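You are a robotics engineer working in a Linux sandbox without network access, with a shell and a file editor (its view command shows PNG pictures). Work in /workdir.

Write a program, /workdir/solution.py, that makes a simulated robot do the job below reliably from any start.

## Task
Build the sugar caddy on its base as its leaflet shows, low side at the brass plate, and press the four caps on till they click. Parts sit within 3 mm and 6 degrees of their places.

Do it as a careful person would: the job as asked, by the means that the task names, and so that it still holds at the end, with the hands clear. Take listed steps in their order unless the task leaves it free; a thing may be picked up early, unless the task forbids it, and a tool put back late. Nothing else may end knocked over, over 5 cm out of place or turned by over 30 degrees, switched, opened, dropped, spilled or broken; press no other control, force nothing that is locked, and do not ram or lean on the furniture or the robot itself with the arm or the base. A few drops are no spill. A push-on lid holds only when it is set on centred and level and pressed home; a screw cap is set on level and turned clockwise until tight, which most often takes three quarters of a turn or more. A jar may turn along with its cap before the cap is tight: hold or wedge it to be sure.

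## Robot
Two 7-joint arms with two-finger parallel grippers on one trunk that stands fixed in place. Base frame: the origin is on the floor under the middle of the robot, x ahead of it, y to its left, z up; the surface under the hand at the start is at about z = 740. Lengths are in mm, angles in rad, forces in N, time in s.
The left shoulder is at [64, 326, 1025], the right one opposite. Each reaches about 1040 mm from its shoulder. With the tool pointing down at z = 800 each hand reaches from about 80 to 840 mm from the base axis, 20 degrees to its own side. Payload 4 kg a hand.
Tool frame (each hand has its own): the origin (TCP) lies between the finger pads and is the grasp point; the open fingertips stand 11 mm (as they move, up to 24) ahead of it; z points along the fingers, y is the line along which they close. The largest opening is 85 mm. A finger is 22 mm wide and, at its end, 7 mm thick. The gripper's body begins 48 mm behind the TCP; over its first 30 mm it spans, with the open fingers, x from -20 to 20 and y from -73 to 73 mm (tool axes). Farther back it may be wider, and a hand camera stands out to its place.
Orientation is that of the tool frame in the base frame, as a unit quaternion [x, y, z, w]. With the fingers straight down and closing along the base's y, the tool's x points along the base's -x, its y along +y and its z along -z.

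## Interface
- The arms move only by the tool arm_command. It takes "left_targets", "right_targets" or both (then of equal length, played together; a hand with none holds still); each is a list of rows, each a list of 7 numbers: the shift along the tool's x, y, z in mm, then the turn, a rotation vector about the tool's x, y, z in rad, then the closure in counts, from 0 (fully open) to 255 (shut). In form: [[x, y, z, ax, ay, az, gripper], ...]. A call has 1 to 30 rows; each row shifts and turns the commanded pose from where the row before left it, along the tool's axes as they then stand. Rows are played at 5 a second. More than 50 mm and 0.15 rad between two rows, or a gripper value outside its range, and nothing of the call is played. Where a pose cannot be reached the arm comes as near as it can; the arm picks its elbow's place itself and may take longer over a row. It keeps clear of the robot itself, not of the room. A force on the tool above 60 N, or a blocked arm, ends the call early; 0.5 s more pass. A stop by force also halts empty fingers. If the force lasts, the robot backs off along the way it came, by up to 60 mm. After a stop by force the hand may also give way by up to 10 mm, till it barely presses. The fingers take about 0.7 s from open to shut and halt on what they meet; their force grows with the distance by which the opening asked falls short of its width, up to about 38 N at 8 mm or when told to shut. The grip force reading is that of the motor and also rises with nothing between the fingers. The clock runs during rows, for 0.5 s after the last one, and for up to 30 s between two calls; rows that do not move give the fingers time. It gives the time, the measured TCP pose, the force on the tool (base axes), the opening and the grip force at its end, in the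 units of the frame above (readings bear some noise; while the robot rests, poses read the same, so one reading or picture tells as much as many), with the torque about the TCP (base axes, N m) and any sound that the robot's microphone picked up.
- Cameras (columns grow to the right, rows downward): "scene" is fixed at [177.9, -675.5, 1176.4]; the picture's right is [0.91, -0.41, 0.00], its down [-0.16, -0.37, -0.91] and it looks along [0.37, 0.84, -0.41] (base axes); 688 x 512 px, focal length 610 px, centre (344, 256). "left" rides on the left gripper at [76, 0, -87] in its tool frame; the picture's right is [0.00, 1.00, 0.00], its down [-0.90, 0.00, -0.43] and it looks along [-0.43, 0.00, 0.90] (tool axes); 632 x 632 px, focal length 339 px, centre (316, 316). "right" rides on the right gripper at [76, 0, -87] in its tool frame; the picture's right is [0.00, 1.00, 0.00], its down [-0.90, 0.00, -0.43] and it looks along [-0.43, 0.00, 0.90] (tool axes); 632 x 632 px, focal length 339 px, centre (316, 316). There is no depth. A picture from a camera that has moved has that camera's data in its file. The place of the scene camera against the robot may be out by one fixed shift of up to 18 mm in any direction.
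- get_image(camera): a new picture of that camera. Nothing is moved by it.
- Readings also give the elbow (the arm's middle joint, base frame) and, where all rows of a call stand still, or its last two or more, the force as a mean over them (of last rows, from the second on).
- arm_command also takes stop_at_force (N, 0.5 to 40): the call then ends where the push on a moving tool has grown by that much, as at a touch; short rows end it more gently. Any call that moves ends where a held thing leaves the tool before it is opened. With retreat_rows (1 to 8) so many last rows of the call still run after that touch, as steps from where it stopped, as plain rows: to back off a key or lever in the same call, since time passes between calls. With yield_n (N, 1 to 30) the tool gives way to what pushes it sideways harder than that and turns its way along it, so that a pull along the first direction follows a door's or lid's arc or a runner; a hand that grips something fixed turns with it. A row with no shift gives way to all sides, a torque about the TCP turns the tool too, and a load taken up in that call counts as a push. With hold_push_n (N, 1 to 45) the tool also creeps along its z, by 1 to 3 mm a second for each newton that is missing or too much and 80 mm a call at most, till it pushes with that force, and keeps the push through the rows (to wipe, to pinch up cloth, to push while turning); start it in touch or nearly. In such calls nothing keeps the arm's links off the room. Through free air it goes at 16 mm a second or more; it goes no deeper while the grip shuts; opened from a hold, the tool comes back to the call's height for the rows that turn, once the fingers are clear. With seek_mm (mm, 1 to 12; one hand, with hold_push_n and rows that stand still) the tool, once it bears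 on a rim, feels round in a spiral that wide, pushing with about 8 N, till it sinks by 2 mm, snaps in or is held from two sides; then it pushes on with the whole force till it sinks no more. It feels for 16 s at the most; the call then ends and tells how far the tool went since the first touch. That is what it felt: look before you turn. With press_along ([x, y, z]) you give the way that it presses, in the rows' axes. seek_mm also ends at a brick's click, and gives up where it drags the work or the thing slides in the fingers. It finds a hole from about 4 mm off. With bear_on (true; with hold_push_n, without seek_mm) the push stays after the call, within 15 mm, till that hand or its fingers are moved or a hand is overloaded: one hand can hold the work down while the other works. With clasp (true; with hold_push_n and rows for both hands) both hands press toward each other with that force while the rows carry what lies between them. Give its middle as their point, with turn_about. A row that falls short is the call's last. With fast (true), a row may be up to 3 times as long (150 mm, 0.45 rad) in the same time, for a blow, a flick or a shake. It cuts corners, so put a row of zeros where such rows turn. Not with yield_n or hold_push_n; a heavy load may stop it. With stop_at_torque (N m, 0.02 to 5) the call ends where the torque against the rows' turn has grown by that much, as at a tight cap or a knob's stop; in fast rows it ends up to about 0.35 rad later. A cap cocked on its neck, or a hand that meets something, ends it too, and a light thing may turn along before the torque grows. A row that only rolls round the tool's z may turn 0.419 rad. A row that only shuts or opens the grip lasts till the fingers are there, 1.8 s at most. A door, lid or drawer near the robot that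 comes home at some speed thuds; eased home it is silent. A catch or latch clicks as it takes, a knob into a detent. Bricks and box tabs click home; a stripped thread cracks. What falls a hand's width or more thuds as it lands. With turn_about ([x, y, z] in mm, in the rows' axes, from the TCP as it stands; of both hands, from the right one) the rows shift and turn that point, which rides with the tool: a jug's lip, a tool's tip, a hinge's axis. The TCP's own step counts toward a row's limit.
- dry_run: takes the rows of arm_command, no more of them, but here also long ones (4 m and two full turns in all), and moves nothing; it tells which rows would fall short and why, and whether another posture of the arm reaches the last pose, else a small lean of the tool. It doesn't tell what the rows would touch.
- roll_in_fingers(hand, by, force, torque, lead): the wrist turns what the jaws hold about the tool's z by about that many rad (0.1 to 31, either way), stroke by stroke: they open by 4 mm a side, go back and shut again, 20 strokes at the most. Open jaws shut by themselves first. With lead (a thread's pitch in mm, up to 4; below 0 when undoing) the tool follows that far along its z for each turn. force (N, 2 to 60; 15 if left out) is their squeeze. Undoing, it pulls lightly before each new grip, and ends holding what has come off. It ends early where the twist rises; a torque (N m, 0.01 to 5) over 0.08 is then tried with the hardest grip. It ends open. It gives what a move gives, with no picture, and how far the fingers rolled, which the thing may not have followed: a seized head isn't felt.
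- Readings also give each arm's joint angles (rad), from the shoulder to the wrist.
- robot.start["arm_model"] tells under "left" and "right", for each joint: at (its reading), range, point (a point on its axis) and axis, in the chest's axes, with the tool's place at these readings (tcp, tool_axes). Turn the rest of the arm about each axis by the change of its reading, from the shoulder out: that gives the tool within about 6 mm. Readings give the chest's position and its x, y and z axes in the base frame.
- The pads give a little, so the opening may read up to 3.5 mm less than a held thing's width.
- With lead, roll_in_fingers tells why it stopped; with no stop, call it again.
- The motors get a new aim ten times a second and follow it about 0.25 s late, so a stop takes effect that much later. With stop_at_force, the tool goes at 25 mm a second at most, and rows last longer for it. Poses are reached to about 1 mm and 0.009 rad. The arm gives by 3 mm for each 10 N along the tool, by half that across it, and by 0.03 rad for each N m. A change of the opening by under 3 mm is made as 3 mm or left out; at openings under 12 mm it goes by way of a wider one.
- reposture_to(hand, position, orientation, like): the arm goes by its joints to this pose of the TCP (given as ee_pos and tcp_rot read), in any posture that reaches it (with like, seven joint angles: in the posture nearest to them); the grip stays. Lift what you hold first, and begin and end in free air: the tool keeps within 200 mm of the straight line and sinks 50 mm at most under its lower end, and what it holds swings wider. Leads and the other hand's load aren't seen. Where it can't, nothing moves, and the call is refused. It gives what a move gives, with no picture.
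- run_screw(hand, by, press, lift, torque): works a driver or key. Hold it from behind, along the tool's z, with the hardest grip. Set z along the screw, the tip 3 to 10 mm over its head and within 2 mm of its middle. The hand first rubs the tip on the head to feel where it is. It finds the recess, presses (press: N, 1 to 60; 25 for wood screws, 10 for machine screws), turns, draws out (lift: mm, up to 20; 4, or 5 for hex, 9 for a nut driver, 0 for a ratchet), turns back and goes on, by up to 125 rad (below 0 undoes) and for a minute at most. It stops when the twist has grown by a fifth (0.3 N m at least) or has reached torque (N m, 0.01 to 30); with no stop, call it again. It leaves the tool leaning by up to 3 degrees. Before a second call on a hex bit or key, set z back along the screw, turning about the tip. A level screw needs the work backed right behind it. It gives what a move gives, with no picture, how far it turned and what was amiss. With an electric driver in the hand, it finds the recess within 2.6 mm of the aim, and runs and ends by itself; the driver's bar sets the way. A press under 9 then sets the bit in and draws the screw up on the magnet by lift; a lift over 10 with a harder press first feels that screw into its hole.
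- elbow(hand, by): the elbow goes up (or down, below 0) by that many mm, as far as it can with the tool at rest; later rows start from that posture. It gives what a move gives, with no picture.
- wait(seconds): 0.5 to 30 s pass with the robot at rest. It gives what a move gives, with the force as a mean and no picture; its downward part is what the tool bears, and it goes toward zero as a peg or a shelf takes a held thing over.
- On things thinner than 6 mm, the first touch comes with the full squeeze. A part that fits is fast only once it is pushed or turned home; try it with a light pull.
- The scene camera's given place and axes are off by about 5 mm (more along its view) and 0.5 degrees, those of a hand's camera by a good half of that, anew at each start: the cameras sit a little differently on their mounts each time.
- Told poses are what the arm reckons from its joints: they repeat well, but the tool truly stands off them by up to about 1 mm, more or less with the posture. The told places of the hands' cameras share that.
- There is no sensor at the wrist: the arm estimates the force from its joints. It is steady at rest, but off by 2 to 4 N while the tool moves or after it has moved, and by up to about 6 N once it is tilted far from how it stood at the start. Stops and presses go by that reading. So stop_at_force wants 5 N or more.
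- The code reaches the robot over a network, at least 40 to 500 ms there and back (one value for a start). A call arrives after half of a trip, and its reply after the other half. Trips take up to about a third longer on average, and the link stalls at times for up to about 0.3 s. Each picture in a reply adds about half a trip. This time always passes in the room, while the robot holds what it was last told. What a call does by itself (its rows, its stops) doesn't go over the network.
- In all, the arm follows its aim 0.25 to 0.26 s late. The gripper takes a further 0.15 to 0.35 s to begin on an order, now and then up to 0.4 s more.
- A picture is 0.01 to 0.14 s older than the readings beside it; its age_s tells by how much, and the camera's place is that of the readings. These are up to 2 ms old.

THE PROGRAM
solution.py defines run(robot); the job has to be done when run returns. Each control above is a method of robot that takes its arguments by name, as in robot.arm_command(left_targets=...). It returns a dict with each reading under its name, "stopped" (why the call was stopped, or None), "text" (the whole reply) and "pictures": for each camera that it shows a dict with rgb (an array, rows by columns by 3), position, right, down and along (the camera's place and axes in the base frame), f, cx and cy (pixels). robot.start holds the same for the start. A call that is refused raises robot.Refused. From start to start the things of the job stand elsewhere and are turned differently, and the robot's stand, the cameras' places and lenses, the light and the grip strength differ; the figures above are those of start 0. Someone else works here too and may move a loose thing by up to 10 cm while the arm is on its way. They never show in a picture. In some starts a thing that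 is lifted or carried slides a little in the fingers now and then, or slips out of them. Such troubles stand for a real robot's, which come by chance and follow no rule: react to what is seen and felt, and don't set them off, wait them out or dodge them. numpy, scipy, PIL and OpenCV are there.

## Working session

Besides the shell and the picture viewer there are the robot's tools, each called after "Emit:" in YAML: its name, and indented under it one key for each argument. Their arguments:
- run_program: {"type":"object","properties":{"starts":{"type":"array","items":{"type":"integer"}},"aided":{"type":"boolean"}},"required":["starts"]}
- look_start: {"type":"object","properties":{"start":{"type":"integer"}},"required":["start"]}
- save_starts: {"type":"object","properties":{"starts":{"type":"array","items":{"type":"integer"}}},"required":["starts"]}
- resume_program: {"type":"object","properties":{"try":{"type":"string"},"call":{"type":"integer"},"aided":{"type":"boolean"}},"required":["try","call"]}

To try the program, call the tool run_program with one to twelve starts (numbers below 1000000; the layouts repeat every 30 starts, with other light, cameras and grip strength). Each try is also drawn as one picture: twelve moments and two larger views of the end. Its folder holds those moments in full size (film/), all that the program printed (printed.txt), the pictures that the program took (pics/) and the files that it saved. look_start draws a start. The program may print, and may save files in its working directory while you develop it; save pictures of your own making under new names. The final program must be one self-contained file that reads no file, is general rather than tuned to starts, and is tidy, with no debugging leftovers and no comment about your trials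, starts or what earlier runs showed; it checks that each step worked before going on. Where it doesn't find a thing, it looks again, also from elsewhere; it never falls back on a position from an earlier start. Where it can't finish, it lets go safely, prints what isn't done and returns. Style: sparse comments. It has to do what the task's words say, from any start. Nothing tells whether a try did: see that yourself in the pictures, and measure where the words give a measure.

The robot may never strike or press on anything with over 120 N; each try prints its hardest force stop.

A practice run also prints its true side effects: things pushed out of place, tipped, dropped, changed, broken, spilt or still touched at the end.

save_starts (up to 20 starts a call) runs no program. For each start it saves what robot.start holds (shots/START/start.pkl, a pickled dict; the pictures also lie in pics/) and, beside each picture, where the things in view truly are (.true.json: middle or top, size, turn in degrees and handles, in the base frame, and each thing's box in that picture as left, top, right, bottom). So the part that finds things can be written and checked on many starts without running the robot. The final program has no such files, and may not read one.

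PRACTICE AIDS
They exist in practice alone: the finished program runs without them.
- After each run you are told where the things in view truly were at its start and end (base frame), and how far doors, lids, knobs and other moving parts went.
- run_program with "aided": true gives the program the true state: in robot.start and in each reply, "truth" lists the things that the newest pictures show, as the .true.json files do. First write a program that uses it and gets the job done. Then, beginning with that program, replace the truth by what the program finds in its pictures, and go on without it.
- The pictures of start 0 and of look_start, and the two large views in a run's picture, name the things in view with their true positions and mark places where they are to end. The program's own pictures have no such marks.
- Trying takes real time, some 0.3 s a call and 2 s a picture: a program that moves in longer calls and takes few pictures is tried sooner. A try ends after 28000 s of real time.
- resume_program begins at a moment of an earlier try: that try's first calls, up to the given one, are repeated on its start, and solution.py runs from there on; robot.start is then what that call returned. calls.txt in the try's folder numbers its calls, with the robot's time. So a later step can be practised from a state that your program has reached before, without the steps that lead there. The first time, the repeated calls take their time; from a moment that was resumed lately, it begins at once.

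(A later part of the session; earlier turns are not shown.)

```bash
cd /workdir; awk '/===== cap/{n++} n>=1' runs/047_start307/log.txt | grep -v "EVENT.*stopped in\|caddy\|load\|align\| see " | cut -c1-150 | head -130
```

```text
p160 c622 ===== cap left 0.30 [375.58 -201.16 740.00] [118.00 -78.00 52.00] -0.00
p160 c625 reposture right True [0.48 0.19 1.37]
p161 c629 face 0.93 0.54
p162 c631 SETBACK the cap is not where it was 
p168 c656 base again 0.84
p168 c656 found cap 0.87 [376.77 -296.20 740.00] 0.00
p168 c656 ===== cap right 0.26 [419.73 -131.45 740.00] [-118.00 -78.00 52.00] -0.00
p169 c660 face 0.93 0.65
p170 c662 face 0.89 0.69
p170 c665 gripped cap 29.40 [0.00 0.00 0.50] [0.39 0.01 0.45 | -4.2 -4.2 0.0]
p174 c675 down 1.11 [-0.60 0.00 3.90]
p174 c684 EVENT 982.60 snap None 84.80 0.00 [327.60 538.50 1060.70] [630.00 -53.20 851.00]
p174 c684 pressed snap [-2.90 -1.00 18.60] [1.32 0.22 1.53]
p175 c687 placed cap 32.00 0.93 60 [0.12 -0.57 0.79 | 0.1 -0.6 0.0]
p175 c687 placed cap 0.00 0.40 60 [-1.13 0.07 0.70 | 0.0 -1.3 0.0]
p175 c693 pull right 1.39 -1.75 -0.60 [638.57 -0.92 831.06]
p176 c707 pressed  [-8.20 8.00 42.00] [3.38 0.01 0.45]
p176 c710 pulling [629.60 -54.44 853.24] [5.30 -0.30 -6.00] 29.40
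p176 c711 pulling [629.30 -54.44 853.44] [6.90 0.40 -11.30] 29.40
p176 c712 pulling [629.00 -54.14 853.64] [7.20 0.30 -15.40] 29.40
p176 c713 EVENT 1025.60 pop None 0.00 29.40 [644.40 -2.60 832.00] [626.60 -51.40 866.80]
p176 c713 pulling [626.40 -52.34 866.44] [1.20 -0.20 -1.80] 29.40
p176 c716 aside 8.51 [392.00 -78.00 740.00] False
p176 c722 set down [-0.41 -0.31 17.68] [1.00 0.70 -0.60]
p176 c724 ===== cap left 0 [392.00 -78.00 740.00] [118.00 78.00 84.00] -0.00
p177 c731 face 0.92 0.59
p178 c733 face 0.89 0.54
p178 c736 gripped cap 28.80 [-0.30 0.60 1.90] [-0.38 -0.23 0.57 | -2.0 -0.0 -8.0]
p182 c746 down 0.02 [-0.10 1.60 3.90]
p182 c753 EVENT 1098.10 snap None 0.00 41.90 [519.60 207.70 882.50] [330.00 -539.70 1059.10]
p182 c753 pressed snap [-0.70 1.70 11.90] [0.63 -0.10 -0.54]
p183 c756 ===== cap left 0.60 [463.50 -187.99 740.00] [118.00 -78.00 52.00] -0.00
p184 c760 face 0.93 0.52
p185 c762 face 0.89 0.50
p185 c765 gripped cap 30.10 [-1.00 1.80 0.80] [-0.45 -0.36 -0.65 | 5.9 -6.7 -0.3]
p186 c768 dry left hand would fall short: row 5, 6, 7, 8 (row 5: joint 4 at its end (1 is at the shoulder); short by 26.0 mm and 0.0 rad; another post
p188 c774 down 0.72 [-0.80 0.80 3.70]
p188 c782 EVENT 1137.10 snap None 0.00 41.90 [674.20 179.00 851.30] [329.70 -539.80 1059.20]
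p188 c782 pressed snap [-4.60 2.10 20.10] [1.39 -0.75 0.64]
p189 c785 placed cap 32.00 0.90 60 [0.35 -0.30 -0.08 | 0.1 0.1 0.0]
p189 c785 placed cap 0.00 0.44 60 [-0.74 1.14 0.13 | -1.4 -0.9 0.0]
p189 c791 pull left -1.75 1.39 -0.60 [662.80 127.83 832.01]
p190 c807 pressed  [-1.30 -4.40 3.00] [5.00 -1.27 -0.46]
p190 c810 pulling [671.64 181.80 852.92] [-0.40 0.40 -4.90] 29.40
p190 c811 pulling [671.94 181.60 855.92] [-0.10 0.80 -9.00] 29.40
p190 c812 pulling [672.04 181.20 858.52] [0.50 0.90 -11.60] 29.40
p190 c813 pulling [672.04 181.30 860.82] [0.00 1.30 -14.30] 29.40
p190 c814 pulling [672.74 181.80 866.02] [0.60 1.50 -13.00] 29.40
p190 c818 pulling [672.34 182.10 848.22] [2.50 0.70 -3.20] 29.40
p190 c819 pulling [670.94 182.90 847.52] [2.20 1.00 -7.80] 29.40
p190 c820 pulling [670.34 183.30 849.42] [3.60 1.20 -11.20] 29.40
p190 c821 pulling [670.54 183.80 852.02] [3.70 1.30 -15.20] 29.40
p190 c822 pulling [670.64 183.80 853.02] [4.70 1.00 -16.80] 29.40
p190 c826 SETBACK the cap did not come off 
p193 c846 reposture left True [0.15 0.09 0.90]
p196 c856 base again 0.67
p196 c858 reposture right True [0.22 0.10 0.99]
p197 c862 placed cap 32.00 0.00 0 [0.00 0.00 0.00 | 0.0 0.0 0.0]
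p197 c862 placed cap 0.00 0.00 0 [0.00 0.00 0.00 | 0.0 0.0 0.0]
p197 c862 ===== cap right 0.32 [376.77 -296.20 740.00] [-118.00 -78.00 52.00] -0.00
p198 c868 face 0.93 0.57
p199 c870 face 0.89 0.58
p199 c873 gripped cap 29.40 [0.10 -0.50 0.90] [-0.07 0.44 0.11 | -0.9 4.4 -3.6]
p203 c883 down -0.92 [-0.60 0.00 1.70]
p203 c894 EVENT 1298.60 snap None 85.10 0.00 [328.70 537.50 1061.50] [632.10 -52.70 850.20]
p203 c894 pressed snap [-7.30 -4.10 26.60] [1.85 0.31 -1.66]
p204 c897 placed cap 32.00 0.34 60 [0.72 -0.61 -2.53 | 0.5 1.0 0.0]
p204 c897 placed cap 0.00 0.95 60 [0.35 0.43 -0.05 | -0.8 0.5 0.0]
p204 c897 ===== cap right 0.03 [483.40 -132.67 740.00] [-118.00 78.00 84.00] -0.00
p205 c901 face 0.93 0.71
p206 c903 face 0.89 0.71
p206 c906 gripped cap 28.80 [-1.40 -0.10 0.70] [-0.59 0.79 -0.05 | -1.4 7.1 -2.8]
p209 c914 down -0.24 [-0.30 -0.80 2.80]
p209 c925 EVENT 1338.10 snap None 85.10 0.00 [329.00 537.30 1061.50] [475.60 -22.90 881.80]
p209 c925 pressed snap [-2.90 -4.00 31.80] [2.66 0.92 -1.29]
p211 c931 placed short post 0.00 0.80 119 [-0.40 0.07 -0.71 | 4.9 -0.8 3.5]
p211 c931 placed short post 0.00 0.55 184 [-0.57 0.55 0.38 | -5.9 -7.3 -3.1]
p211 c933 dry right hand would fall short: row 4, 5, 6 (row 4: joint 4 at its end (1 is at the shoulder); short by 27.0 mm and 0.0 rad; no clear postu
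p211 c934 dry right hand would fall short: row 11, 12, 13 (row 11: joint 4 at its end (1 is at the shoulder); short by 32.0 mm and 0.0 rad; no clear p
p211 c935 dry right hand would fall short: row 14, 15, 16 (row 14: joint 4 at its end (1 is at the shoulder); short by 36.0 mm and 0.0 rad; no clear p
p211 c936 dry right hand would fall short: row 11, 12, 13, 14 (row 11: joint 4 at its end (1 is at the shoulder); short by 8.0 mm and 0.0 rad; no clea
p211 c937 dry right hand would fall short: row 11, 12, 13, 14, 15, 16, 17, 18, 19, 20, 21, 22, 23, 24 (row 11: joint 4 at its end (1 is at the shoulde
p211 c938 dry right hand would fall short: row 20, 21, 22, 23, 24, 25, 26, 27, 28, 29 (row 20: joint 7 at its end (1 is at the shoulder); short by 2.0
p211 c939 dry right hand would fall short: row 14, 15, 16, 17, 18, 19, 20 (row 14: joint 6, 7 at its end (1 is at the shoulder); short by 3.0 mm and 0
p211 c940 dry right hand would fall short: row 20, 21, 22, 23, 24, 25, 26, 27, 28, 29 (row 20: joint 6, 7 at its end (1 is at the shoulder); short by 
p211 c940 SETBACK the top of the short post is out of reach 
p214 c955 reposture right True [0.17 0.09 0.93]
p217 c965 base again 0.68
p217 c967 reposture left True [-0.04 0.08 0.69]
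p218 c971 placed short post 0.00 0.91 39 [0.06 0.34 -0.30 | 1.4 1.3 1.4]
p218 c971 placed short post 0.00 0.54 180 [-0.38 0.05 -0.31 | -0.6 -4.9 5.1]
p218 c973 dry right hand would fall short: row 3, 4, 5 (row 3: joint 4 at its end (1 is at the shoulder); short by 23.0 mm and 0.0 rad; no clear postu
p218 c974 dry right hand would fall short: row 11, 12, 13 (row 11: joint 4 at its end (1 is at the shoulder); short by 32.0 mm and 0.0 rad; no clear p
p218 c975 dry right hand would fall short: row 14, 15, 16 (row 14: joint 4 at its end (1 is at the shoulder); short by 35.0 mm and 0.0 rad; no clear p
p218 c976 dry right hand would fall short: row 12, 13, 14, 15 (row 12: joint 4 at its end (1 is at the shoulder); short by 7.0 mm and 0.0 rad; no clea
p218 c977 dry right hand would fall short: row 9, 10, 11, 12, 13, 14, 15, 16, 17, 18, 19, 20, 21, 22, 23, 24 (row 9: joint 4 at its end (1 is at the s
p218 c978 dry right hand would fall short: row 22, 23, 24, 25, 26, 27, 28, 29 (row 22: joint 7 at its end (1 is at the shoulder); short by 4.0 mm and 
p218 c979 dry right hand would fall short: row 15, 16, 17, 18, 19, 20 (row 15: joint 6, 7 at its end (1 is at the shoulder); short by 3.0 mm and 0.14 
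p218 c980 dry right hand would fall short: row 22, 23, 24, 25, 26, 27, 28, 29, 30 (row 22: joint 6, 7 at its end (1 is at the shoulder); short by 1.0 
p218 c980 SETBACK the top of the short post is out of reach 
p218 c984 reposture right True [-0.08 0.08 0.64]
p224 c1007 base again 0.65
p224 c1008 dry right hand would fall short: row 7 (row 7: joint 4 at its end (1 is at the shoulder); short by 9.0 mm and 0.0 rad; no clear posture rea
p224 c1009 dry right hand would fall short: row 10 (row 10: joint 4 at its end (1 is at the shoulder); short by 8.0 mm and 0.0 rad; no clear posture r
p224 c1010 dry right hand would fall short: row 10 (row 10: joint 4 at its end (1 is at the shoulder); short by 9.0 mm and 0.0 rad; no clear posture r
p224 c1011 dry right hand would fall short: row 10 (row 10: joint 4 at its end (1 is at the shoulder); short by 10.0 mm and 0.0 rad; no clear posture 
p224 c1012 dry right hand would fall short: row 6, 7, 8, 9, 10, 11, 12, 13, 14, 15, 16, 17, 23, 24 (row 6: joint 6, 7 at its end (1 is at the shoulder
p224 c1013 dry right hand would fall short: row 7, 8, 9, 10, 11, 12, 13, 14, 15, 16, 17, 18, 26, 27 (row 7: joint 6, 7 at its end (1 is at the shoulde
p224 c1014 dry right hand would fall short: row 7, 8, 9, 10, 11, 12, 13, 14, 15, 16, 17, 18, 26, 27 (row 7: joint 6, 7 at its end (1 is at the shoulde
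p224 c1015 dry right hand would fall short: row 7, 8, 9, 10, 11, 12, 13, 14, 15, 16, 17, 18, 26, 27 (row 7: joint 6, 7 at its end (1 is at the shoulde
p225 c1018 placed short post 0.00 0.96 71 [-0.21 -0.24 0.68 | 3.2 -0.1 -5.9]
p225 c1018 placed short post 0.00 0.66 136 [-0.24 -0.15 1.02 | 1.6 -1.7 -0.7]
p225 c1018 placed tall post 0.00 0.84 199 [-0.33 0.54 0.44 | 15.8 -0.9 3.7]
p225 c1018 placed tall post 0.00 0.88 171 [0.23 -0.59 -0.20 | -4.9 -2.4 5.3]
p225 c1018 placed front board 0.00 0.90 324 [0.43 0.46 4.29 | -3.4 20.0 -11.5]
p225 c1023 pressed snap [-0.50 -0.50 1.90] [0.89 -0.12 -2.49]
p225 c1025 felt -2.49
p225 c1025 placed back board 0.00 0.95 294 [0.18 -0.05 1.69 | -22.9 0.0 1.6]
p225 c1025 placed end board 0.00 0.56 163 [0.58 -0.09 0.06 | -0.8 6.6 1.6]
p225 c1027 dry right hand would fall short: row 2, 3, 4, 5 (row 2: joint 4 at its end (1 is at the shoulder); short by 12.0 mm and 0.0 rad; no clear p
p225 c1028 dry right hand would fall short: row 13, 14 (row 13: joint 4 at its end (1 is at the shoulder); short by 10.0 mm and 0.0 rad; no clear post
p225 c1029 dry right hand would fall short: row 16, 17 (row 16: joint 4 at its end (1 is at the shoulder); short by 11.0 mm and 0.0 rad; no clear post
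p225 c1030 dry right hand would fall short: row 14, 15 (row 14: joint 4 at its end (1 is at the shoulder); short by 19.0 mm and 0.0 rad; no clear post
p225 c1031 dry right hand would fall short: row 4, 5, 6, 7, 8, 9, 10, 11, 12, 13, 14, 15, 16, 17, 18, 19, 20, 21, 22, 23, 24 (row 4: joint 4 at its en
p225 c1032 dry right hand would fall short: row 9, 10, 11, 12, 13, 14, 15, 16, 17, 18, 19, 20, 28, 29 (row 9: joint 7 at its end (1 is at the shoulder
p225 c1033 dry right hand would fall short: row 7, 8, 9, 10, 11, 12, 13, 14, 15, 20, 21 (row 7: joint 6, 7 at its end (1 is at the shoulder); short by
p225 c1034 dry right hand would fall short: row 10, 11, 12, 13, 14, 15, 16, 17, 18, 19, 20, 21, 29, 30 (row 10: joint 6, 7 at its end (1 is at the sho
p225 c1034 SETBACK the top of the end board is out of reach 
p225 c1038 reposture right True [-0.18 0.09 0.53]
p231 c1061 base again 0.70
```

```bash
cd /workdir; wc -l src/*.py; ls tools; ls runs 2>/dev/null | tail -5; cat src/80_job.py
```

```text
    66 src/10_head.py
   124 src/20_shapes.py
   100 src/30_kit.py
   183 src/40_view.py
   211 src/50_hand.py
   185 src/60_find.py
   194 src/65_fallen.py
   302 src/70_plan.py
   830 src/80_job.py
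     9 src/90_main.py
    53 src/dev_extra.py
  2257 total
base_lib.py
brief.sh
build.sh
case.sh
dev.py
droptest.sh
ed.py
ends.py
fits.py
mont.py
rect.py
resume.py
show.py
state.py
summ.py
047_start307
047_start308
047_start309
047_start310
047_start311

# ---------------------------------------------------------------- the job

SURVEY = ((420, 480), (480, 240), (400, 0))
ROUGH = (3.5, 3.5, 1.2, 0.002, 0.002, 0.012)
CLOSE = (0.8, 0.8, 0.6, 0.001, 0.001, 0.002)


class Job:
    def __init__(self, robot):
        self.robot = robot
        self.hands = [Hand(robot, "left"), Hand(robot, "right")]
        self.base = Body("base", SHAPES["base"], np.eye(4))
        self.built, self.loose, self.racks, self.parked = [], [], [], []
        self.rack_x = 400.0
        self.plan, self.failed, self.setbacks, self.tall_caps = None, [], 0, 0
        self.missed, self.lost_at = [], np.array([400.0, 0.0])
        self.worker = self.hands[0]
        self.found = self.looked_over = False

    @property
    def caddy(self):
        return [self.base] + self.built

    @property
    def scene(self):
        return self.caddy + self.racks + self.loose + [hand.load for hand in self.hands if hand.load]

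    @property
    def posts(self):
        return [body for body in self.built if "post" in body.name]

    @property
    def nearest_hands(self):
        return sorted(self.hands, key=lambda hand: hand in self.parked)

    # ------------------------------------------------------------ moving

    def routes(self, hand, T):
        if hand.load:
            heights = relief([body for body in self.scene if body is not hand.load]) + SKIM
        for turn in hand.turns(T):
            if hand.load:
                yield from low_routes(hand, T, turn, heights, self.base, self.rack_x)
            yield from high_routes(hand, T, turn, self.rack_x)

    def drive(self, hand, T, onward=None):
        """Takes the hand to T, if there is a way there, and one from there to the onward pose."""
        for path in self.routes(hand, T):
            if hand.reaches(path + [T if onward is None else onward]):
                self.parked = [other for other in self.parked if other is not hand]
                self.check(hand, hand.play(path))
                return norm(hand.T[:3, 3] - T[:3, 3]) < 8
        return False

    def travel(self, hand, T, onward=None):
        """Drives with the other hand out of the way, and starts afresh where the elbow has wandered."""
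        for other in self.hands:
            if other is not hand or abs(hand.joints[2]) > 1.3 and not hand.load:
                self.park(other)
        if self.drive(hand, T, onward):
            return True
        if hand in self.parked or abs(hand.joints[2]) < (1.3 if hand.load else 0.7):
            return False
        self.park(hand)
        return self.drive(hand, T, onward)

    def check_load(self, hand):
        if hand.load and not hand.feels(hand.width):
            raise Setback(f"the {hand.load.name} slipped out of the fingers")

    def check(self, hand, reply):
        self.check_load(hand)
        if reply["stopped"]:
            raise Setback(f"the {hand.side} hand was {reply['stopped']}")

    def park(self, hand):
        if hand in self.parked:
            return
        T = tool_pose((330, 540 * hand.sign, 1060), PI + 0.6 * hand.sign)
        there = self.drive(hand, T)
        if not there:
            hand.line(at_height(hand.T, max(hand.T[2, 3], 1060)))
        if not there or abs(hand.joints[2]) > 0.5:
            note("reposture", hand.side, there, np.array(hand.joints[:3]))  # DEV
            self.check(hand, hand.reposture(T))
        self.parked.append(hand)

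    def look_from(self, hand, poses):
        """A picture from the first of the poses that the hand can reach, or None."""
        for T in poses:
            if room_behind(apply(T, hand_points(hand.opening)), self.rack_x) > -10 and self.travel(hand, T):
                return hand.look()
        return None

    # ------------------------------------------------------------ finding the kit

    def survey(self, attempt):
        """Pictures of the whole table; later attempts take them from other places."""
        views = []
        for hand in self.nearest_hands:
            if not hand.load:
                hand.grip(85)
            for x, y in SURVEY:
                p = (x + 50 * np.sin(2.1 * attempt), (y + 60 * np.sin(4.4 * attempt)) * hand.sign, 1150)
                views.append(self.look_from(hand, [camera_over(p, -hand.sign * PI / 2, t) for t in (0, 0.2)]))
        return [view for view in views if view]

    def scan(self, p, height, spread):
        """Four pictures of the place p from the corners of a square, all taken with the same bearing."""
        for hand in sorted(self.hands, key=lambda hand: (bool(hand.load), -hand.sign * (p[1] - self.base.T[1, 3]))):
            if not hand.load:
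                hand.grip(85)
            for heading, tilt in itertools.product((-hand.sign * PI / 2, PI, 0), (0, 0.25)):
                frame = shift(p[0], p[1], TABLE + height, heading)
                poses = [camera_over(apply(frame, (x - (0.12 - tilt) * height, y, 0)), heading, tilt)
                         for x, y in box(-spread, spread, -spread, spread)]
                room = min(room_behind(apply(T, hand_points(85)), self.rack_x) for T in poses)
                if max(map(hand.strain, poses)) < 1.5 and room > -10 and (first := self.look_from(hand, poses[:1])):
                    views = [first]
                    for T in poses[1:]:
                        self.check(hand, hand.line(T, step=30))
                        views.append(hand.look())
                    return views
        return []

    def calibrate(self, hand, views):
        """Works out how the hand's camera sits on its mount, from pictures of the base taken all round."""
        x, y = self.base.T[:2, 3]
        views = [view for view in views if view.hand is hand]
        for heading, z in ((-hand.sign * PI / 2, 1010), (PI, 1060), (hand.sign * PI / 2, 1030)):
            p = np.array([x - 50 * np.cos(heading), y - 50 * np.sin(heading), z])
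            views.append(self.look_from(hand, [camera_over(p - (back, 0, 0), heading, 0.15) for back in (0, 60, 120)]))
        sightings = []
        for view in filter(None, views):
            base = Body("base", SHAPES["base"], self.base.T)
            fit_edges([view], [base], [], base.T, (5, 5, 4, 0.008, 0.008, 0.015))
            fit = fit_edges([view], [base], [], base.T, (5, 5, 5, 0.02, 0.02, 0.02), search=False)
            note("sight", fit.count, fit.support)  # DEV
            if fit.count > 200 and fit.support > 0.6:
                spread = np.linalg.inv(fit.info / 2 + 1e-4 * np.eye(6)) + np.diag([0.4] * 3 + [0.001] * 3) ** 2
                sightings.append((view.told, inv(view.T) @ base.T, np.linalg.inv(np.linalg.cholesky(spread))))

        def misfit(v):
            T = levelled(self.base.T, TABLE + BASE_THICK) @ shift(*v[6:])
            return np.concatenate([W @ untwist(inv(T) @ told @ twist(v[:6]) @ seen) for told, seen, W in sightings]
                                  + [v / (3, 3, 3, 0.006, 0.006, 0.006, 50, 50, 0.5, 1)])

        best = least_squares(misfit, np.zeros(10), loss="soft_l1", x_scale=[1, 1, 1] + [0.003] * 3 + [1, 1, 1, 0.003])
        note("lens", hand.side, len(sightings), best.x, best.cost)  # DEV
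        if len(sightings) < 4 or best.cost > 6 * len(sightings):
            raise Setback(f"the {hand.side} camera's pictures of the base do not agree")
        hand.lens = twist(best.x[:6])
        self.base.T = levelled(self.base.T, TABLE + BASE_THICK) @ shift(*best.x[6:8], 0, best.x[9])

    def find_kit(self, attempt):
        views = self.survey(attempt)
        self.loose, self.racks = [], []
        if find_base(views, self.caddy, [], np.radians(np.arange(-180, 0, 3))) < 0.4:
            raise Setback("the base was not found")
        self.rack_x = max(self.rack_x, self.base.T[0, 3] - 20)
        for hand in self.nearest_hands:
            self.calibrate(hand, views)
        for view in views:
            view.T = view.told @ view.hand.lens
        for names in RACKS:
            bodies, support = find_rack(views, names, self.scene)
            note("rack", support, bodies[0].T[:3, 3])  # DEV
            if support < 0.55:
                raise Setback("a rack was not found")
            self.racks.append(bodies[0])
            self.loose += bodies[1:]
        self.rack_x = max(rack.T[0, 3] for rack in self.racks)
        self.find_small_parts(views)
        if self.missing():
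            raise Setback("not found: " + ", ".join(self.missing()))
        self.find_plate()

    def find_again(self, attempt):
        """Looks for everything that is loose, after something has moved."""
        views = self.survey(attempt)
        before, others = self.base.T, self.racks + [body for body in self.loose if width_of(body.name) == THICK]
        support = best_fit(nearest(views, before[:3, 3]), self.caddy, others, [before], ROUGH)
        note("base again", support)  # DEV
        if support < 0.6:
            support = find_base(views, self.caddy, others, yaw_of(before) + np.radians(np.arange(-75, 76, 3)))
            note("base moved", support, untwist(inv(before) @ self.base.T))  # DEV
        if support < 0.5:
            move_bodies(self.caddy, before @ inv(self.base.T))
            raise Setback("the base was not found")
        for body in [body for body in self.loose if width_of(body.name) > THICK]:
            near, probe = nearest(views, body.T[:3, 3]), Body(body.name, body.shape, body.T)
            if near and fit_freely(near, probe, [b for b in self.scene if b is not body], 0.7).support < 0.65:
                note("gone", body.name, body.T[:3, 3])  # DEV
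                self.loose.remove(body)
        self.find_small_parts(views)
        self.search()

    def missing(self):
        names = [name for name, places, _ in STEPS for _ in places]
        for body in self.scene:
            if body.name in names:
                names.remove(body.name)
        return names

    def add_loose(self, part):
        """Takes note of a loose part; a cap is taken for the tall post's one if that has gone astray."""
        part.for_tall_post = part.name == "cap" and sum(body.for_tall_post for body in self.scene) < self.tall_caps
        self.loose.append(part)

    def find_small_parts(self, views):
        """Finds the posts and caps that stand upright."""
        on_base = functools.partial(find_posts, base=self.base)
        for find, kind in ((find_posts, "post"), (on_base, "post"), (find_caps, "cap")):
            wanted = sum(kind in name for name in self.missing())
            for support, body in find(views, self.scene, wanted) if wanted else ():
                note("found", body.name, support, body.T[:3, 3], np.degrees(yaw_of(body.T)))  # DEV
                free = gaps(apply(body.T, [(0, 0, 10)]), self.scene, 10)[0] > 8
                if body.name in self.missing() and support > (0.75 if self.found else 0.6) and free:
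                    self.add_loose(body)

    def search(self):
        """Goes over the table for fallen parts, till none is missing that the present step needs."""
        tiles = itertools.product((max(self.rack_x - 230, 330), self.rack_x - 40), range(-480, 641, 160))
        tiles, mistaken = [self.lost_at] + sorted(tiles, key=lambda p: norm((p - self.lost_at) * (1.5, 1))), []
        while due := [name for name, _, _ in self.open_steps()[:1] if name in self.missing()]:
            if not tiles:
                raise Setback(f"a {due[0]} was not found")
            views = self.scan(tiles.pop(0), 300, 28)
            cloud = edge_cloud(views, self.scene, self.rack_x)
            note("tile", len(views), len(cloud))  # DEV
            for name in sorted(self.missing(), key=lambda name: -np.prod(SHAPES[name].high)) if views else ():
                for _ in range(2):
                    poses = guess_fallen(views, cloud[gaps(cloud, self.loose + mistaken, 7) > 6], name, self.scene)
                    if not poses or self.examine(name, poses):
                        break
                    mistaken.append(Body(name, SHAPES[name], poses[0]))

    def examine(self, name, poses):
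        """Looks closely at what may be a fallen part; if it is one, takes note of how it lies."""
        p = middle_of(Body(name, SHAPES[name], poses[0]))[:3, 3]
        views = self.scan(p, 270, 65) or self.scan(p, 300, 28)
        support, body = settle_fallen(views, name, poses, self.scene) if views else (0, None)
        note("fallen", name, support, body and middle_of(body)[:3, 3], body and np.degrees(np.arccos(body.T[2, 2])))  # DEV
        if support < 0.72 or gaps(middle_of(body)[None, :3, 3], self.scene, 3)[0] < 2:
            return False
        body.T = shift(z=max(0, TABLE - lowest(body))) @ body.T
        corners = apply(body.T, body.shape.corners)
        floor = min((TABLE, RACK_FLOOR, TABLE + BASE_THICK), key=lambda z: abs(z - body.T[2, 3]))
        for place in (T @ twin for kind, places, _ in self.open_steps()[:1] if kind == name
                      for T in places for twin in twins(name)):
            if norm(apply(self.base.T @ place, body.shape.corners) - corners).max() < 3.5:
                body.T, body.place = self.base.T @ place, place
                self.built.append(body)
                return True
        body.fallen = norm(apply(levelled(body.T, floor), body.shape.corners) - corners).max() > 4
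        if not body.fallen:
            body.T = levelled(body.T, floor)
        self.add_loose(body)
        return True

    def find_plate(self):
        """Looks at the long face nearer the robot, and turns the base's frame so that the plate is at its -y."""
        if self.base.T[0, 1] < 0:
            self.base.T = self.base.T @ shift(yaw=PI)
        for hand, along in itertools.product(self.nearest_hands, (0, 70, -70)):
            view = self.look_from(hand, [camera_over(apply(self.base.T, (along, -out, 265)), way * PI / 2, 0.15)
                                         for out in (215, 185) for way in (-hand.sign, hand.sign)])
            if view:
                self.see_caddy(view, ROUGH)
                contrast = plate_contrast(view, self.base.T, self.loose)
                note("plate", contrast)  # DEV
                if contrast is not None and not 0.03 < contrast < 0.08:
                    self.base.T = self.base.T @ shift(yaw=PI * (contrast < 0.05))
                    return
        raise Setback("the brass plate was not seen")

    # ------------------------------------------------------------ close looks

    def see_caddy(self, view, sigma):
        if sigma is ROUGH:
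            move_bodies(self.caddy, levelled(self.base.T, TABLE + BASE_THICK) @ inv(self.base.T))
< truncated lines 316-577 >
...  key=lambda plan: plan.cost)

    def relay(self, plan):
        """Moves a post or cap to a free spot if it is easier to fit from there; tells whether it did."""
        part, others = plan.part, [body for body in self.scene if body is not plan.part]
        legs = []
        for spot in free_spots(others, self.rack_x):
            for T in (shift(*spot, TABLE, k * PI / 4) for k in range(1 if part.name == "cap" else 8)):
                onward = plans(self.hands, [Body(part.name, part.shape, T)], [plan.place], self.base.T, others,
                               self.rack_x)[0]
                first = self.plans([part], [T], np.eye(4))[0]
                legs.append((first.cost + onward.cost, first))
        cost, first = min(legs, key=lambda leg: leg[0], default=(np.inf, None))
        note("relay", plan.cost, cost)  # DEV
        if cost + 3 > plan.cost:
            return False
        self.plan = first
        self.pick(first)
        self.plan = None
        if not self.set_down(first.hand, first.place):
            raise Rethink(f"the spot for the {part.name} is out of reach")
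        return True

    def build(self, name, places, entry):
        """Fits one part."""
        if not any(hand.load for hand in self.hands):
            self.plan = self.choose(name, places)
            if self.plan.cost > 6 and width_of(name) > THICK and self.relay(self.plan):
                self.plan = self.choose(name, places)
            note("=====", name, self.plan.hand.side, self.plan.cost, self.plan.part.T[:3, 3], self.plan.place[:3, 3], tilt_of(self.plan.grasp))  # DEV
            self.pick(self.plan)
        plan, hand, part = self.plan, self.plan.hand, self.plan.part
        hand.heard = ""
        if width_of(name) == THICK:
            if not self.travel(hand, at_height(self.aim(plan), CLEAR_Z + 10) @ inv(hand.hold)):
                raise Setback(f"the place of the {name} is out of reach")
            self.see_load(hand, self.overview(hand), 0.3, 4)
        self.insert(plan, entry)
        part.T, part.place, part.checked = self.aim(plan), plan.place, False
        self.built.append(part)
        self.plan, self.worker = None, hand
        self.release(hand)

    def misfit(self, view, part, rise=0.0):
        """How the part, raised by so much, agrees with the picture."""
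        probe = Body(part.name, part.shape, shift(z=rise) @ part.T)
        fit = fit_edges([view], [probe], [body for body in self.scene if body is not part], probe.T,
                        (0.8, 0.8, 2, 0.01, 0.01, 0.01))
        note("placed", part.name, rise, fit.support, fit.count, fit.move)  # DEV
        return fit

    def finish_cap(self, hand, cap):
        """Clicks the cap home. One that will not stay down on a short post is taken off, for a tall post."""
        if not cap.clicked:
            high = self.press(hand, cap, 52)
            cap.clicked = hand.hears("snap", "click")
            if high < -6:
                self.built.remove(cap)
                raise Setback("a cap is missing from its post")
            view = hand.look()
        else:
            view = self.overview(hand)
        rise = top_of("tall post") - top_of("short post")
        if cap.place[1, 3] < 0 and self.misfit(view, cap, rise).support > max(0.6, self.misfit(view, cap).support):
            cap.clicked = cap.for_tall_post = True
            self.tall_caps = sum(body.for_tall_post for body in self.scene)
            seat, cap.T = cap.T, shift(z=rise) @ cap.T
            try:
                self.pull_off(cap)
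            finally:
                cap.T = seat
        elif cap.clicked or self.setbacks > 1:
            cap.checked = True
        else:
            raise Setback("a cap did not click")

    def inspect(self, hand, parts):
        """Checks that the parts sit in their places, by eye and, in doubt, by pressing on them."""
        view = self.overview(hand)
        for part in parts:
            fit = self.misfit(view, part)
            if fit.count > 40 and (fit.support < 0.6 or fit.move[2] > 2):
                high = self.press(hand, part, 14)
                note("felt", high)  # DEV
                if abs(high) > 3.5:
                    self.built.remove(part)
                    raise Setback(f"the {part.name} does not sit in its place")
            part.checked = True

    # ------------------------------------------------------------ fallen parts

    def ways_on(self, part, hand, grasp, width):
        """Ways to get a gripped part upright: cost, pose, and the plan of the hand that takes it over, if any."""
        scene, taker, ways = [body for body in self.scene if body is not part], self.hands[hand is self.hands[0]], []
        if width_of(part.name) > THICK:
            plans = [Plan(3 + cost, taker, part, G, None) for G, cost in grasps(part.name) if abs(tilt_of(G)) < 0.1]
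            spots = free_spots(scene, self.rack_x)
            ways = [(cost, T, None) for cost, T in stands(hand, grasp, width, spots, scene, self.rack_x)]
        else:
            plans = self.plans([part], self.open_steps()[0][1], self.base.T) if part.fallen else []
            plans = [plan for plan in plans if plan.hand is taker][:12]
            ways = [(cost, T, None) for cost, T in free_slots(hand, grasp, width, self.racks, scene, self.rack_x)]
        heights = relief(scene) + SKIM
        for plan in plans if part.fallen else ():
            ways += [(plan.cost + cost, M, plan)
                     for cost, M in meetings(hand, grasp, width, plan, heights, self.rack_x)]
        return sorted(ways, key=lambda way: way[0] + self.misses(way[1] @ grasp))

    def misses(self, T):
        """What it costs that the hand has been to about this pose in vain."""
        return 3 * sum(abs(untwist(inv(T) @ other) / np.repeat((15, 0.4), 3)).max() < 1 for other in self.missed)

    def catch(self, part):
        """Grips a fallen part in the way from which it is easiest to go on, and lifts it."""
        self.loose.remove(part)
        self.lost_at, ranked = middle_of(part)[:2, 3], []
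        for cost, hand, grasp, width in catches(self.hands, part, self.scene, self.rack_x)[:120]:
            if len(ranked) > 2 and cost + 1 > sorted(way[0] for way in ranked)[1]:
                break
            ranked += [(cost + way[0] + self.misses(part.T @ grasp), hand, grasp, width)
                       for way in self.ways_on(part, hand, grasp, width)[:1]]
        for cost, hand, grasp, width in sorted(ranked, key=lambda way: way[0])[:10]:
            hand.grip(catch_width(width))
            if self.travel(hand, part.T @ grasp @ shift(z=-45), part.T @ grasp @ shift(z=-4)):
                break
        else:
            raise Setback(f"the fallen {part.name} cannot be gripped")
        note("===== catch", part.name, hand.side, cost, width, grasp[:3, 3], np.degrees(np.arccos(-(part.T @ grasp)[2, 2])))  # DEV
        self.missed.append(part.T @ grasp)
        pivot = shift(*middle_of(part)[:3, 3])
        fit = fit_edges([hand.look()], [part], self.scene, pivot, (1.5, 1.5, 0.3, 0.002, 0.002, 0.02))
        note("see", fit.support, fit.count, fit.move)  # DEV
        if fit.support < 0.5:
            raise Setback(f"the fallen {part.name} is not where it was")
        T = part.T @ grasp
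        hand.line(T @ shift(z=-35), step=4)
        hand.line(T, step=4, stop_at_force=9)
        if norm((hand.T - T)[:3, 3]) > 4:
            raise Setback(f"the fingers do not get round the fallen {part.name}")
        hand.grip(0)
        note("gripped", part.name, hand.opening, hand.force, untwist(inv(T) @ hand.T))  # DEV
        if not hand.feels(width):
            raise Setback(f"the fallen {part.name} is not between the fingers")
        x, _, z = (inv(hand.T) @ T)[:3, 3]
        hand.take(part, shift(x, 0, z) @ inv(grasp), width)
        self.check(hand, hand.line(shift(z=SKIM) @ hand.T, step=6, stop_at_force=20))

    def hand_over(self, giver, T, plan):
        """Holds the part out at T, for the other hand to take it from above; False if the hands cannot meet."""
        part, taker = giver.load, plan.hand
        taker.grip(open_width(part.name))
        above = T @ shift(z=70) @ plan.grasp
        beside = shift(0, 110 * taker.sign, 30) @ above
        if not (self.travel(giver, T @ inv(giver.hold)) and self.drive(taker, beside, above)):
            return False
        views = []
        for rise in (70, 42):
            self.check(taker, taker.line(part.T @ shift(z=rise) @ plan.grasp, step=10, stop_at_force=12))
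            views.append(taker.look())
            fit = fit_edges(views, [part], self.scene, giver.T, (2.5, 1, 3, 0.02, 0.04, 0.02))
            giver.hold = inv(giver.T) @ part.T
            note("offered", fit.support, fit.count, fit.move)  # DEV
        if fit.support < 0.45:
            raise Setback(f"the {part.name} is not seen in the other hand")
        taker.line(part.T @ shift(z=34) @ plan.grasp, step=4)
        self.check(taker, taker.line(part.T @ plan.grasp, step=4, stop_at_force=10))
        taker.grip(0)
        note("taken", taker.opening, taker.force, untwist(inv(part.T @ plan.grasp) @ taker.T))  # DEV
        if not taker.feels(width_of(part.name)):
            taker.grip(open_width(part.name))
            taker.line(above, step=10)
            raise Setback(f"the {part.name} was not handed over")
        giver.load, part.fallen = None, False
        taker.take(part, inv(plan.grasp), width_of(part.name))
        giver.grip(catch_width(giver.width))
        giver.line(giver.T @ shift(z=-90), step=12)
        self.check(taker, taker.play([taker.T]))
        self.see_load(taker, taker.look(), 1.5, 1.5, 0.02)
        taker.first_hold = taker.hold
        self.plan = None if plan.place is None else plan
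        return True

    def put_aside(self, hand):
        """Stands the held part somewhere free or, if it was picked up askew, lets the other hand take it."""
        for _, T, plan in self.ways_on(hand.load, hand, inv(hand.hold), hand.width)[:8]:
            note("aside", _, T[:3, 3], plan is not None)  # DEV
            self.missed.append(T @ inv(hand.hold))
            if self.hand_over(hand, T, plan) if plan else self.set_down(hand, T):
                return
        raise Rethink(f"the {hand.load.name} cannot be put down")

    def in_the_way(self, part):
        """Whether a fallen part is needed now, or is a small one that lies on the base."""
        on_base = over(self.base, middle_of(part)[:3, 3], 15)
        return part.name == self.open_steps()[0][0] or on_base and width_of(part.name) > THICK

    # ------------------------------------------------------------ keeping at it

    def advance(self):
        """Does the next thing that is to be done; False if there is none."""
        unchecked = [part for part in self.built if not part.checked]
        caps = [part for part in unchecked if part.name == "cap"]
        holding = [hand for hand in self.hands if hand.load]
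        fallen = [part for part in self.loose if part.fallen and self.in_the_way(part)]
        if holding and not self.plan:
            self.put_aside(holding[0])
        elif fallen and not holding:
            self.catch(fallen[0])
        elif caps:
            self.finish_cap(self.worker, caps[0])
        elif unchecked:
            self.inspect(self.worker, unchecked)
        elif self.open_steps():
            self.build(*self.open_steps()[0])
        elif not self.looked_over:
            self.inspect(self.worker, [part for part in self.built if part.name != "cap"])
            self.looked_over = True
        else:
            return False
        return True

    def back_off(self):
        """After a setback: gives up the plan, lifts the hands clear and sees how a held part sits now."""
        self.failed += [self.plan] * bool(self.plan)
        self.plan = None
        for hand in sorted(self.hands, key=lambda hand: bool(hand.load)):
            if hand.load and hand.feels(hand.width):
                self.check(hand, hand.line(shift(z=SKIM) @ hand.T, step=8, stop_at_force=25))
                if not hand.load.fallen:
                    self.see_load(hand, hand.look(), 2, 8, 0.1)
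            elif hand not in self.parked:
                if hand.load:
                    hand.load, self.lost_at = None, hand.T[:2, 3]
                hand.grip(min(max(hand.opening, hand.width) + 10, 85))
                if hand.T[2, 2] > -0.85:
                    hand.line(hand.T @ shift(z=-45), step=10)
                hand.line(at_height(hand.T, max(hand.T[2, 3], CLEAR_Z + 100)), step=10)
                if self.setbacks > 1:
                    self.park(hand)

    def work(self):
        """Goes on till all is done. After a setback it frees the hands and takes a fresh look at the table."""
        shaken, stale, best = False, False, -1
        while self.setbacks < 8:
            try:
                if shaken:
                    self.back_off()
                shaken = False
                if not self.found:
                    self.find_kit(self.setbacks)
                    self.found, stale = True, False
                elif stale and (self.setbacks % 3 == 0 or not any(hand.load for hand in self.hands)):
                    self.find_again(self.setbacks)
                    stale = False
                if not self.advance():
                    return True
                done = sum(part.checked for part in self.built)
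                if done > best:
                    self.setbacks, best = 0, done
            except (Setback, self.robot.Refused, ValueError, IndexError) as setback:
                print("Setback:", setback)
                note("SETBACK", setback, "" if isinstance(setback, Setback) else traceback.format_exc()[-700:])  # DEV
                self.setbacks += 1
                if isinstance(setback, Rethink):
                    self.plan = None
                else:
                    shaken = stale = True
        return False

    def lay_down(self, hand):
        """Lowers the held part on a free spot, whichever way up it is held, and lets go."""
        for spot in free_spots([body for body in self.scene if body is not hand.load], self.rack_x):
            move = shift(*(spot - middle_of(hand.load)[:2, 3]), TABLE + 40 - lowest(hand.load))
            if self.travel(hand, move @ hand.T):
                break
        hand.line(shift(z=TABLE - lowest(hand.load)) @ hand.T, step=4, stop_at_force=7)
        self.release(hand)

    def leave(self):
        """Ends with both hands empty and clear of the table."""
        for hand in sorted(self.hands, key=lambda hand: not hand.load):
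            with contextlib.suppress(Setback, self.robot.Refused):
                if hand.load and hand.feels(hand.width):
                    self.lay_down(hand)
            hand.load = None
            with contextlib.suppress(Setback, self.robot.Refused):
                self.park(hand)
```

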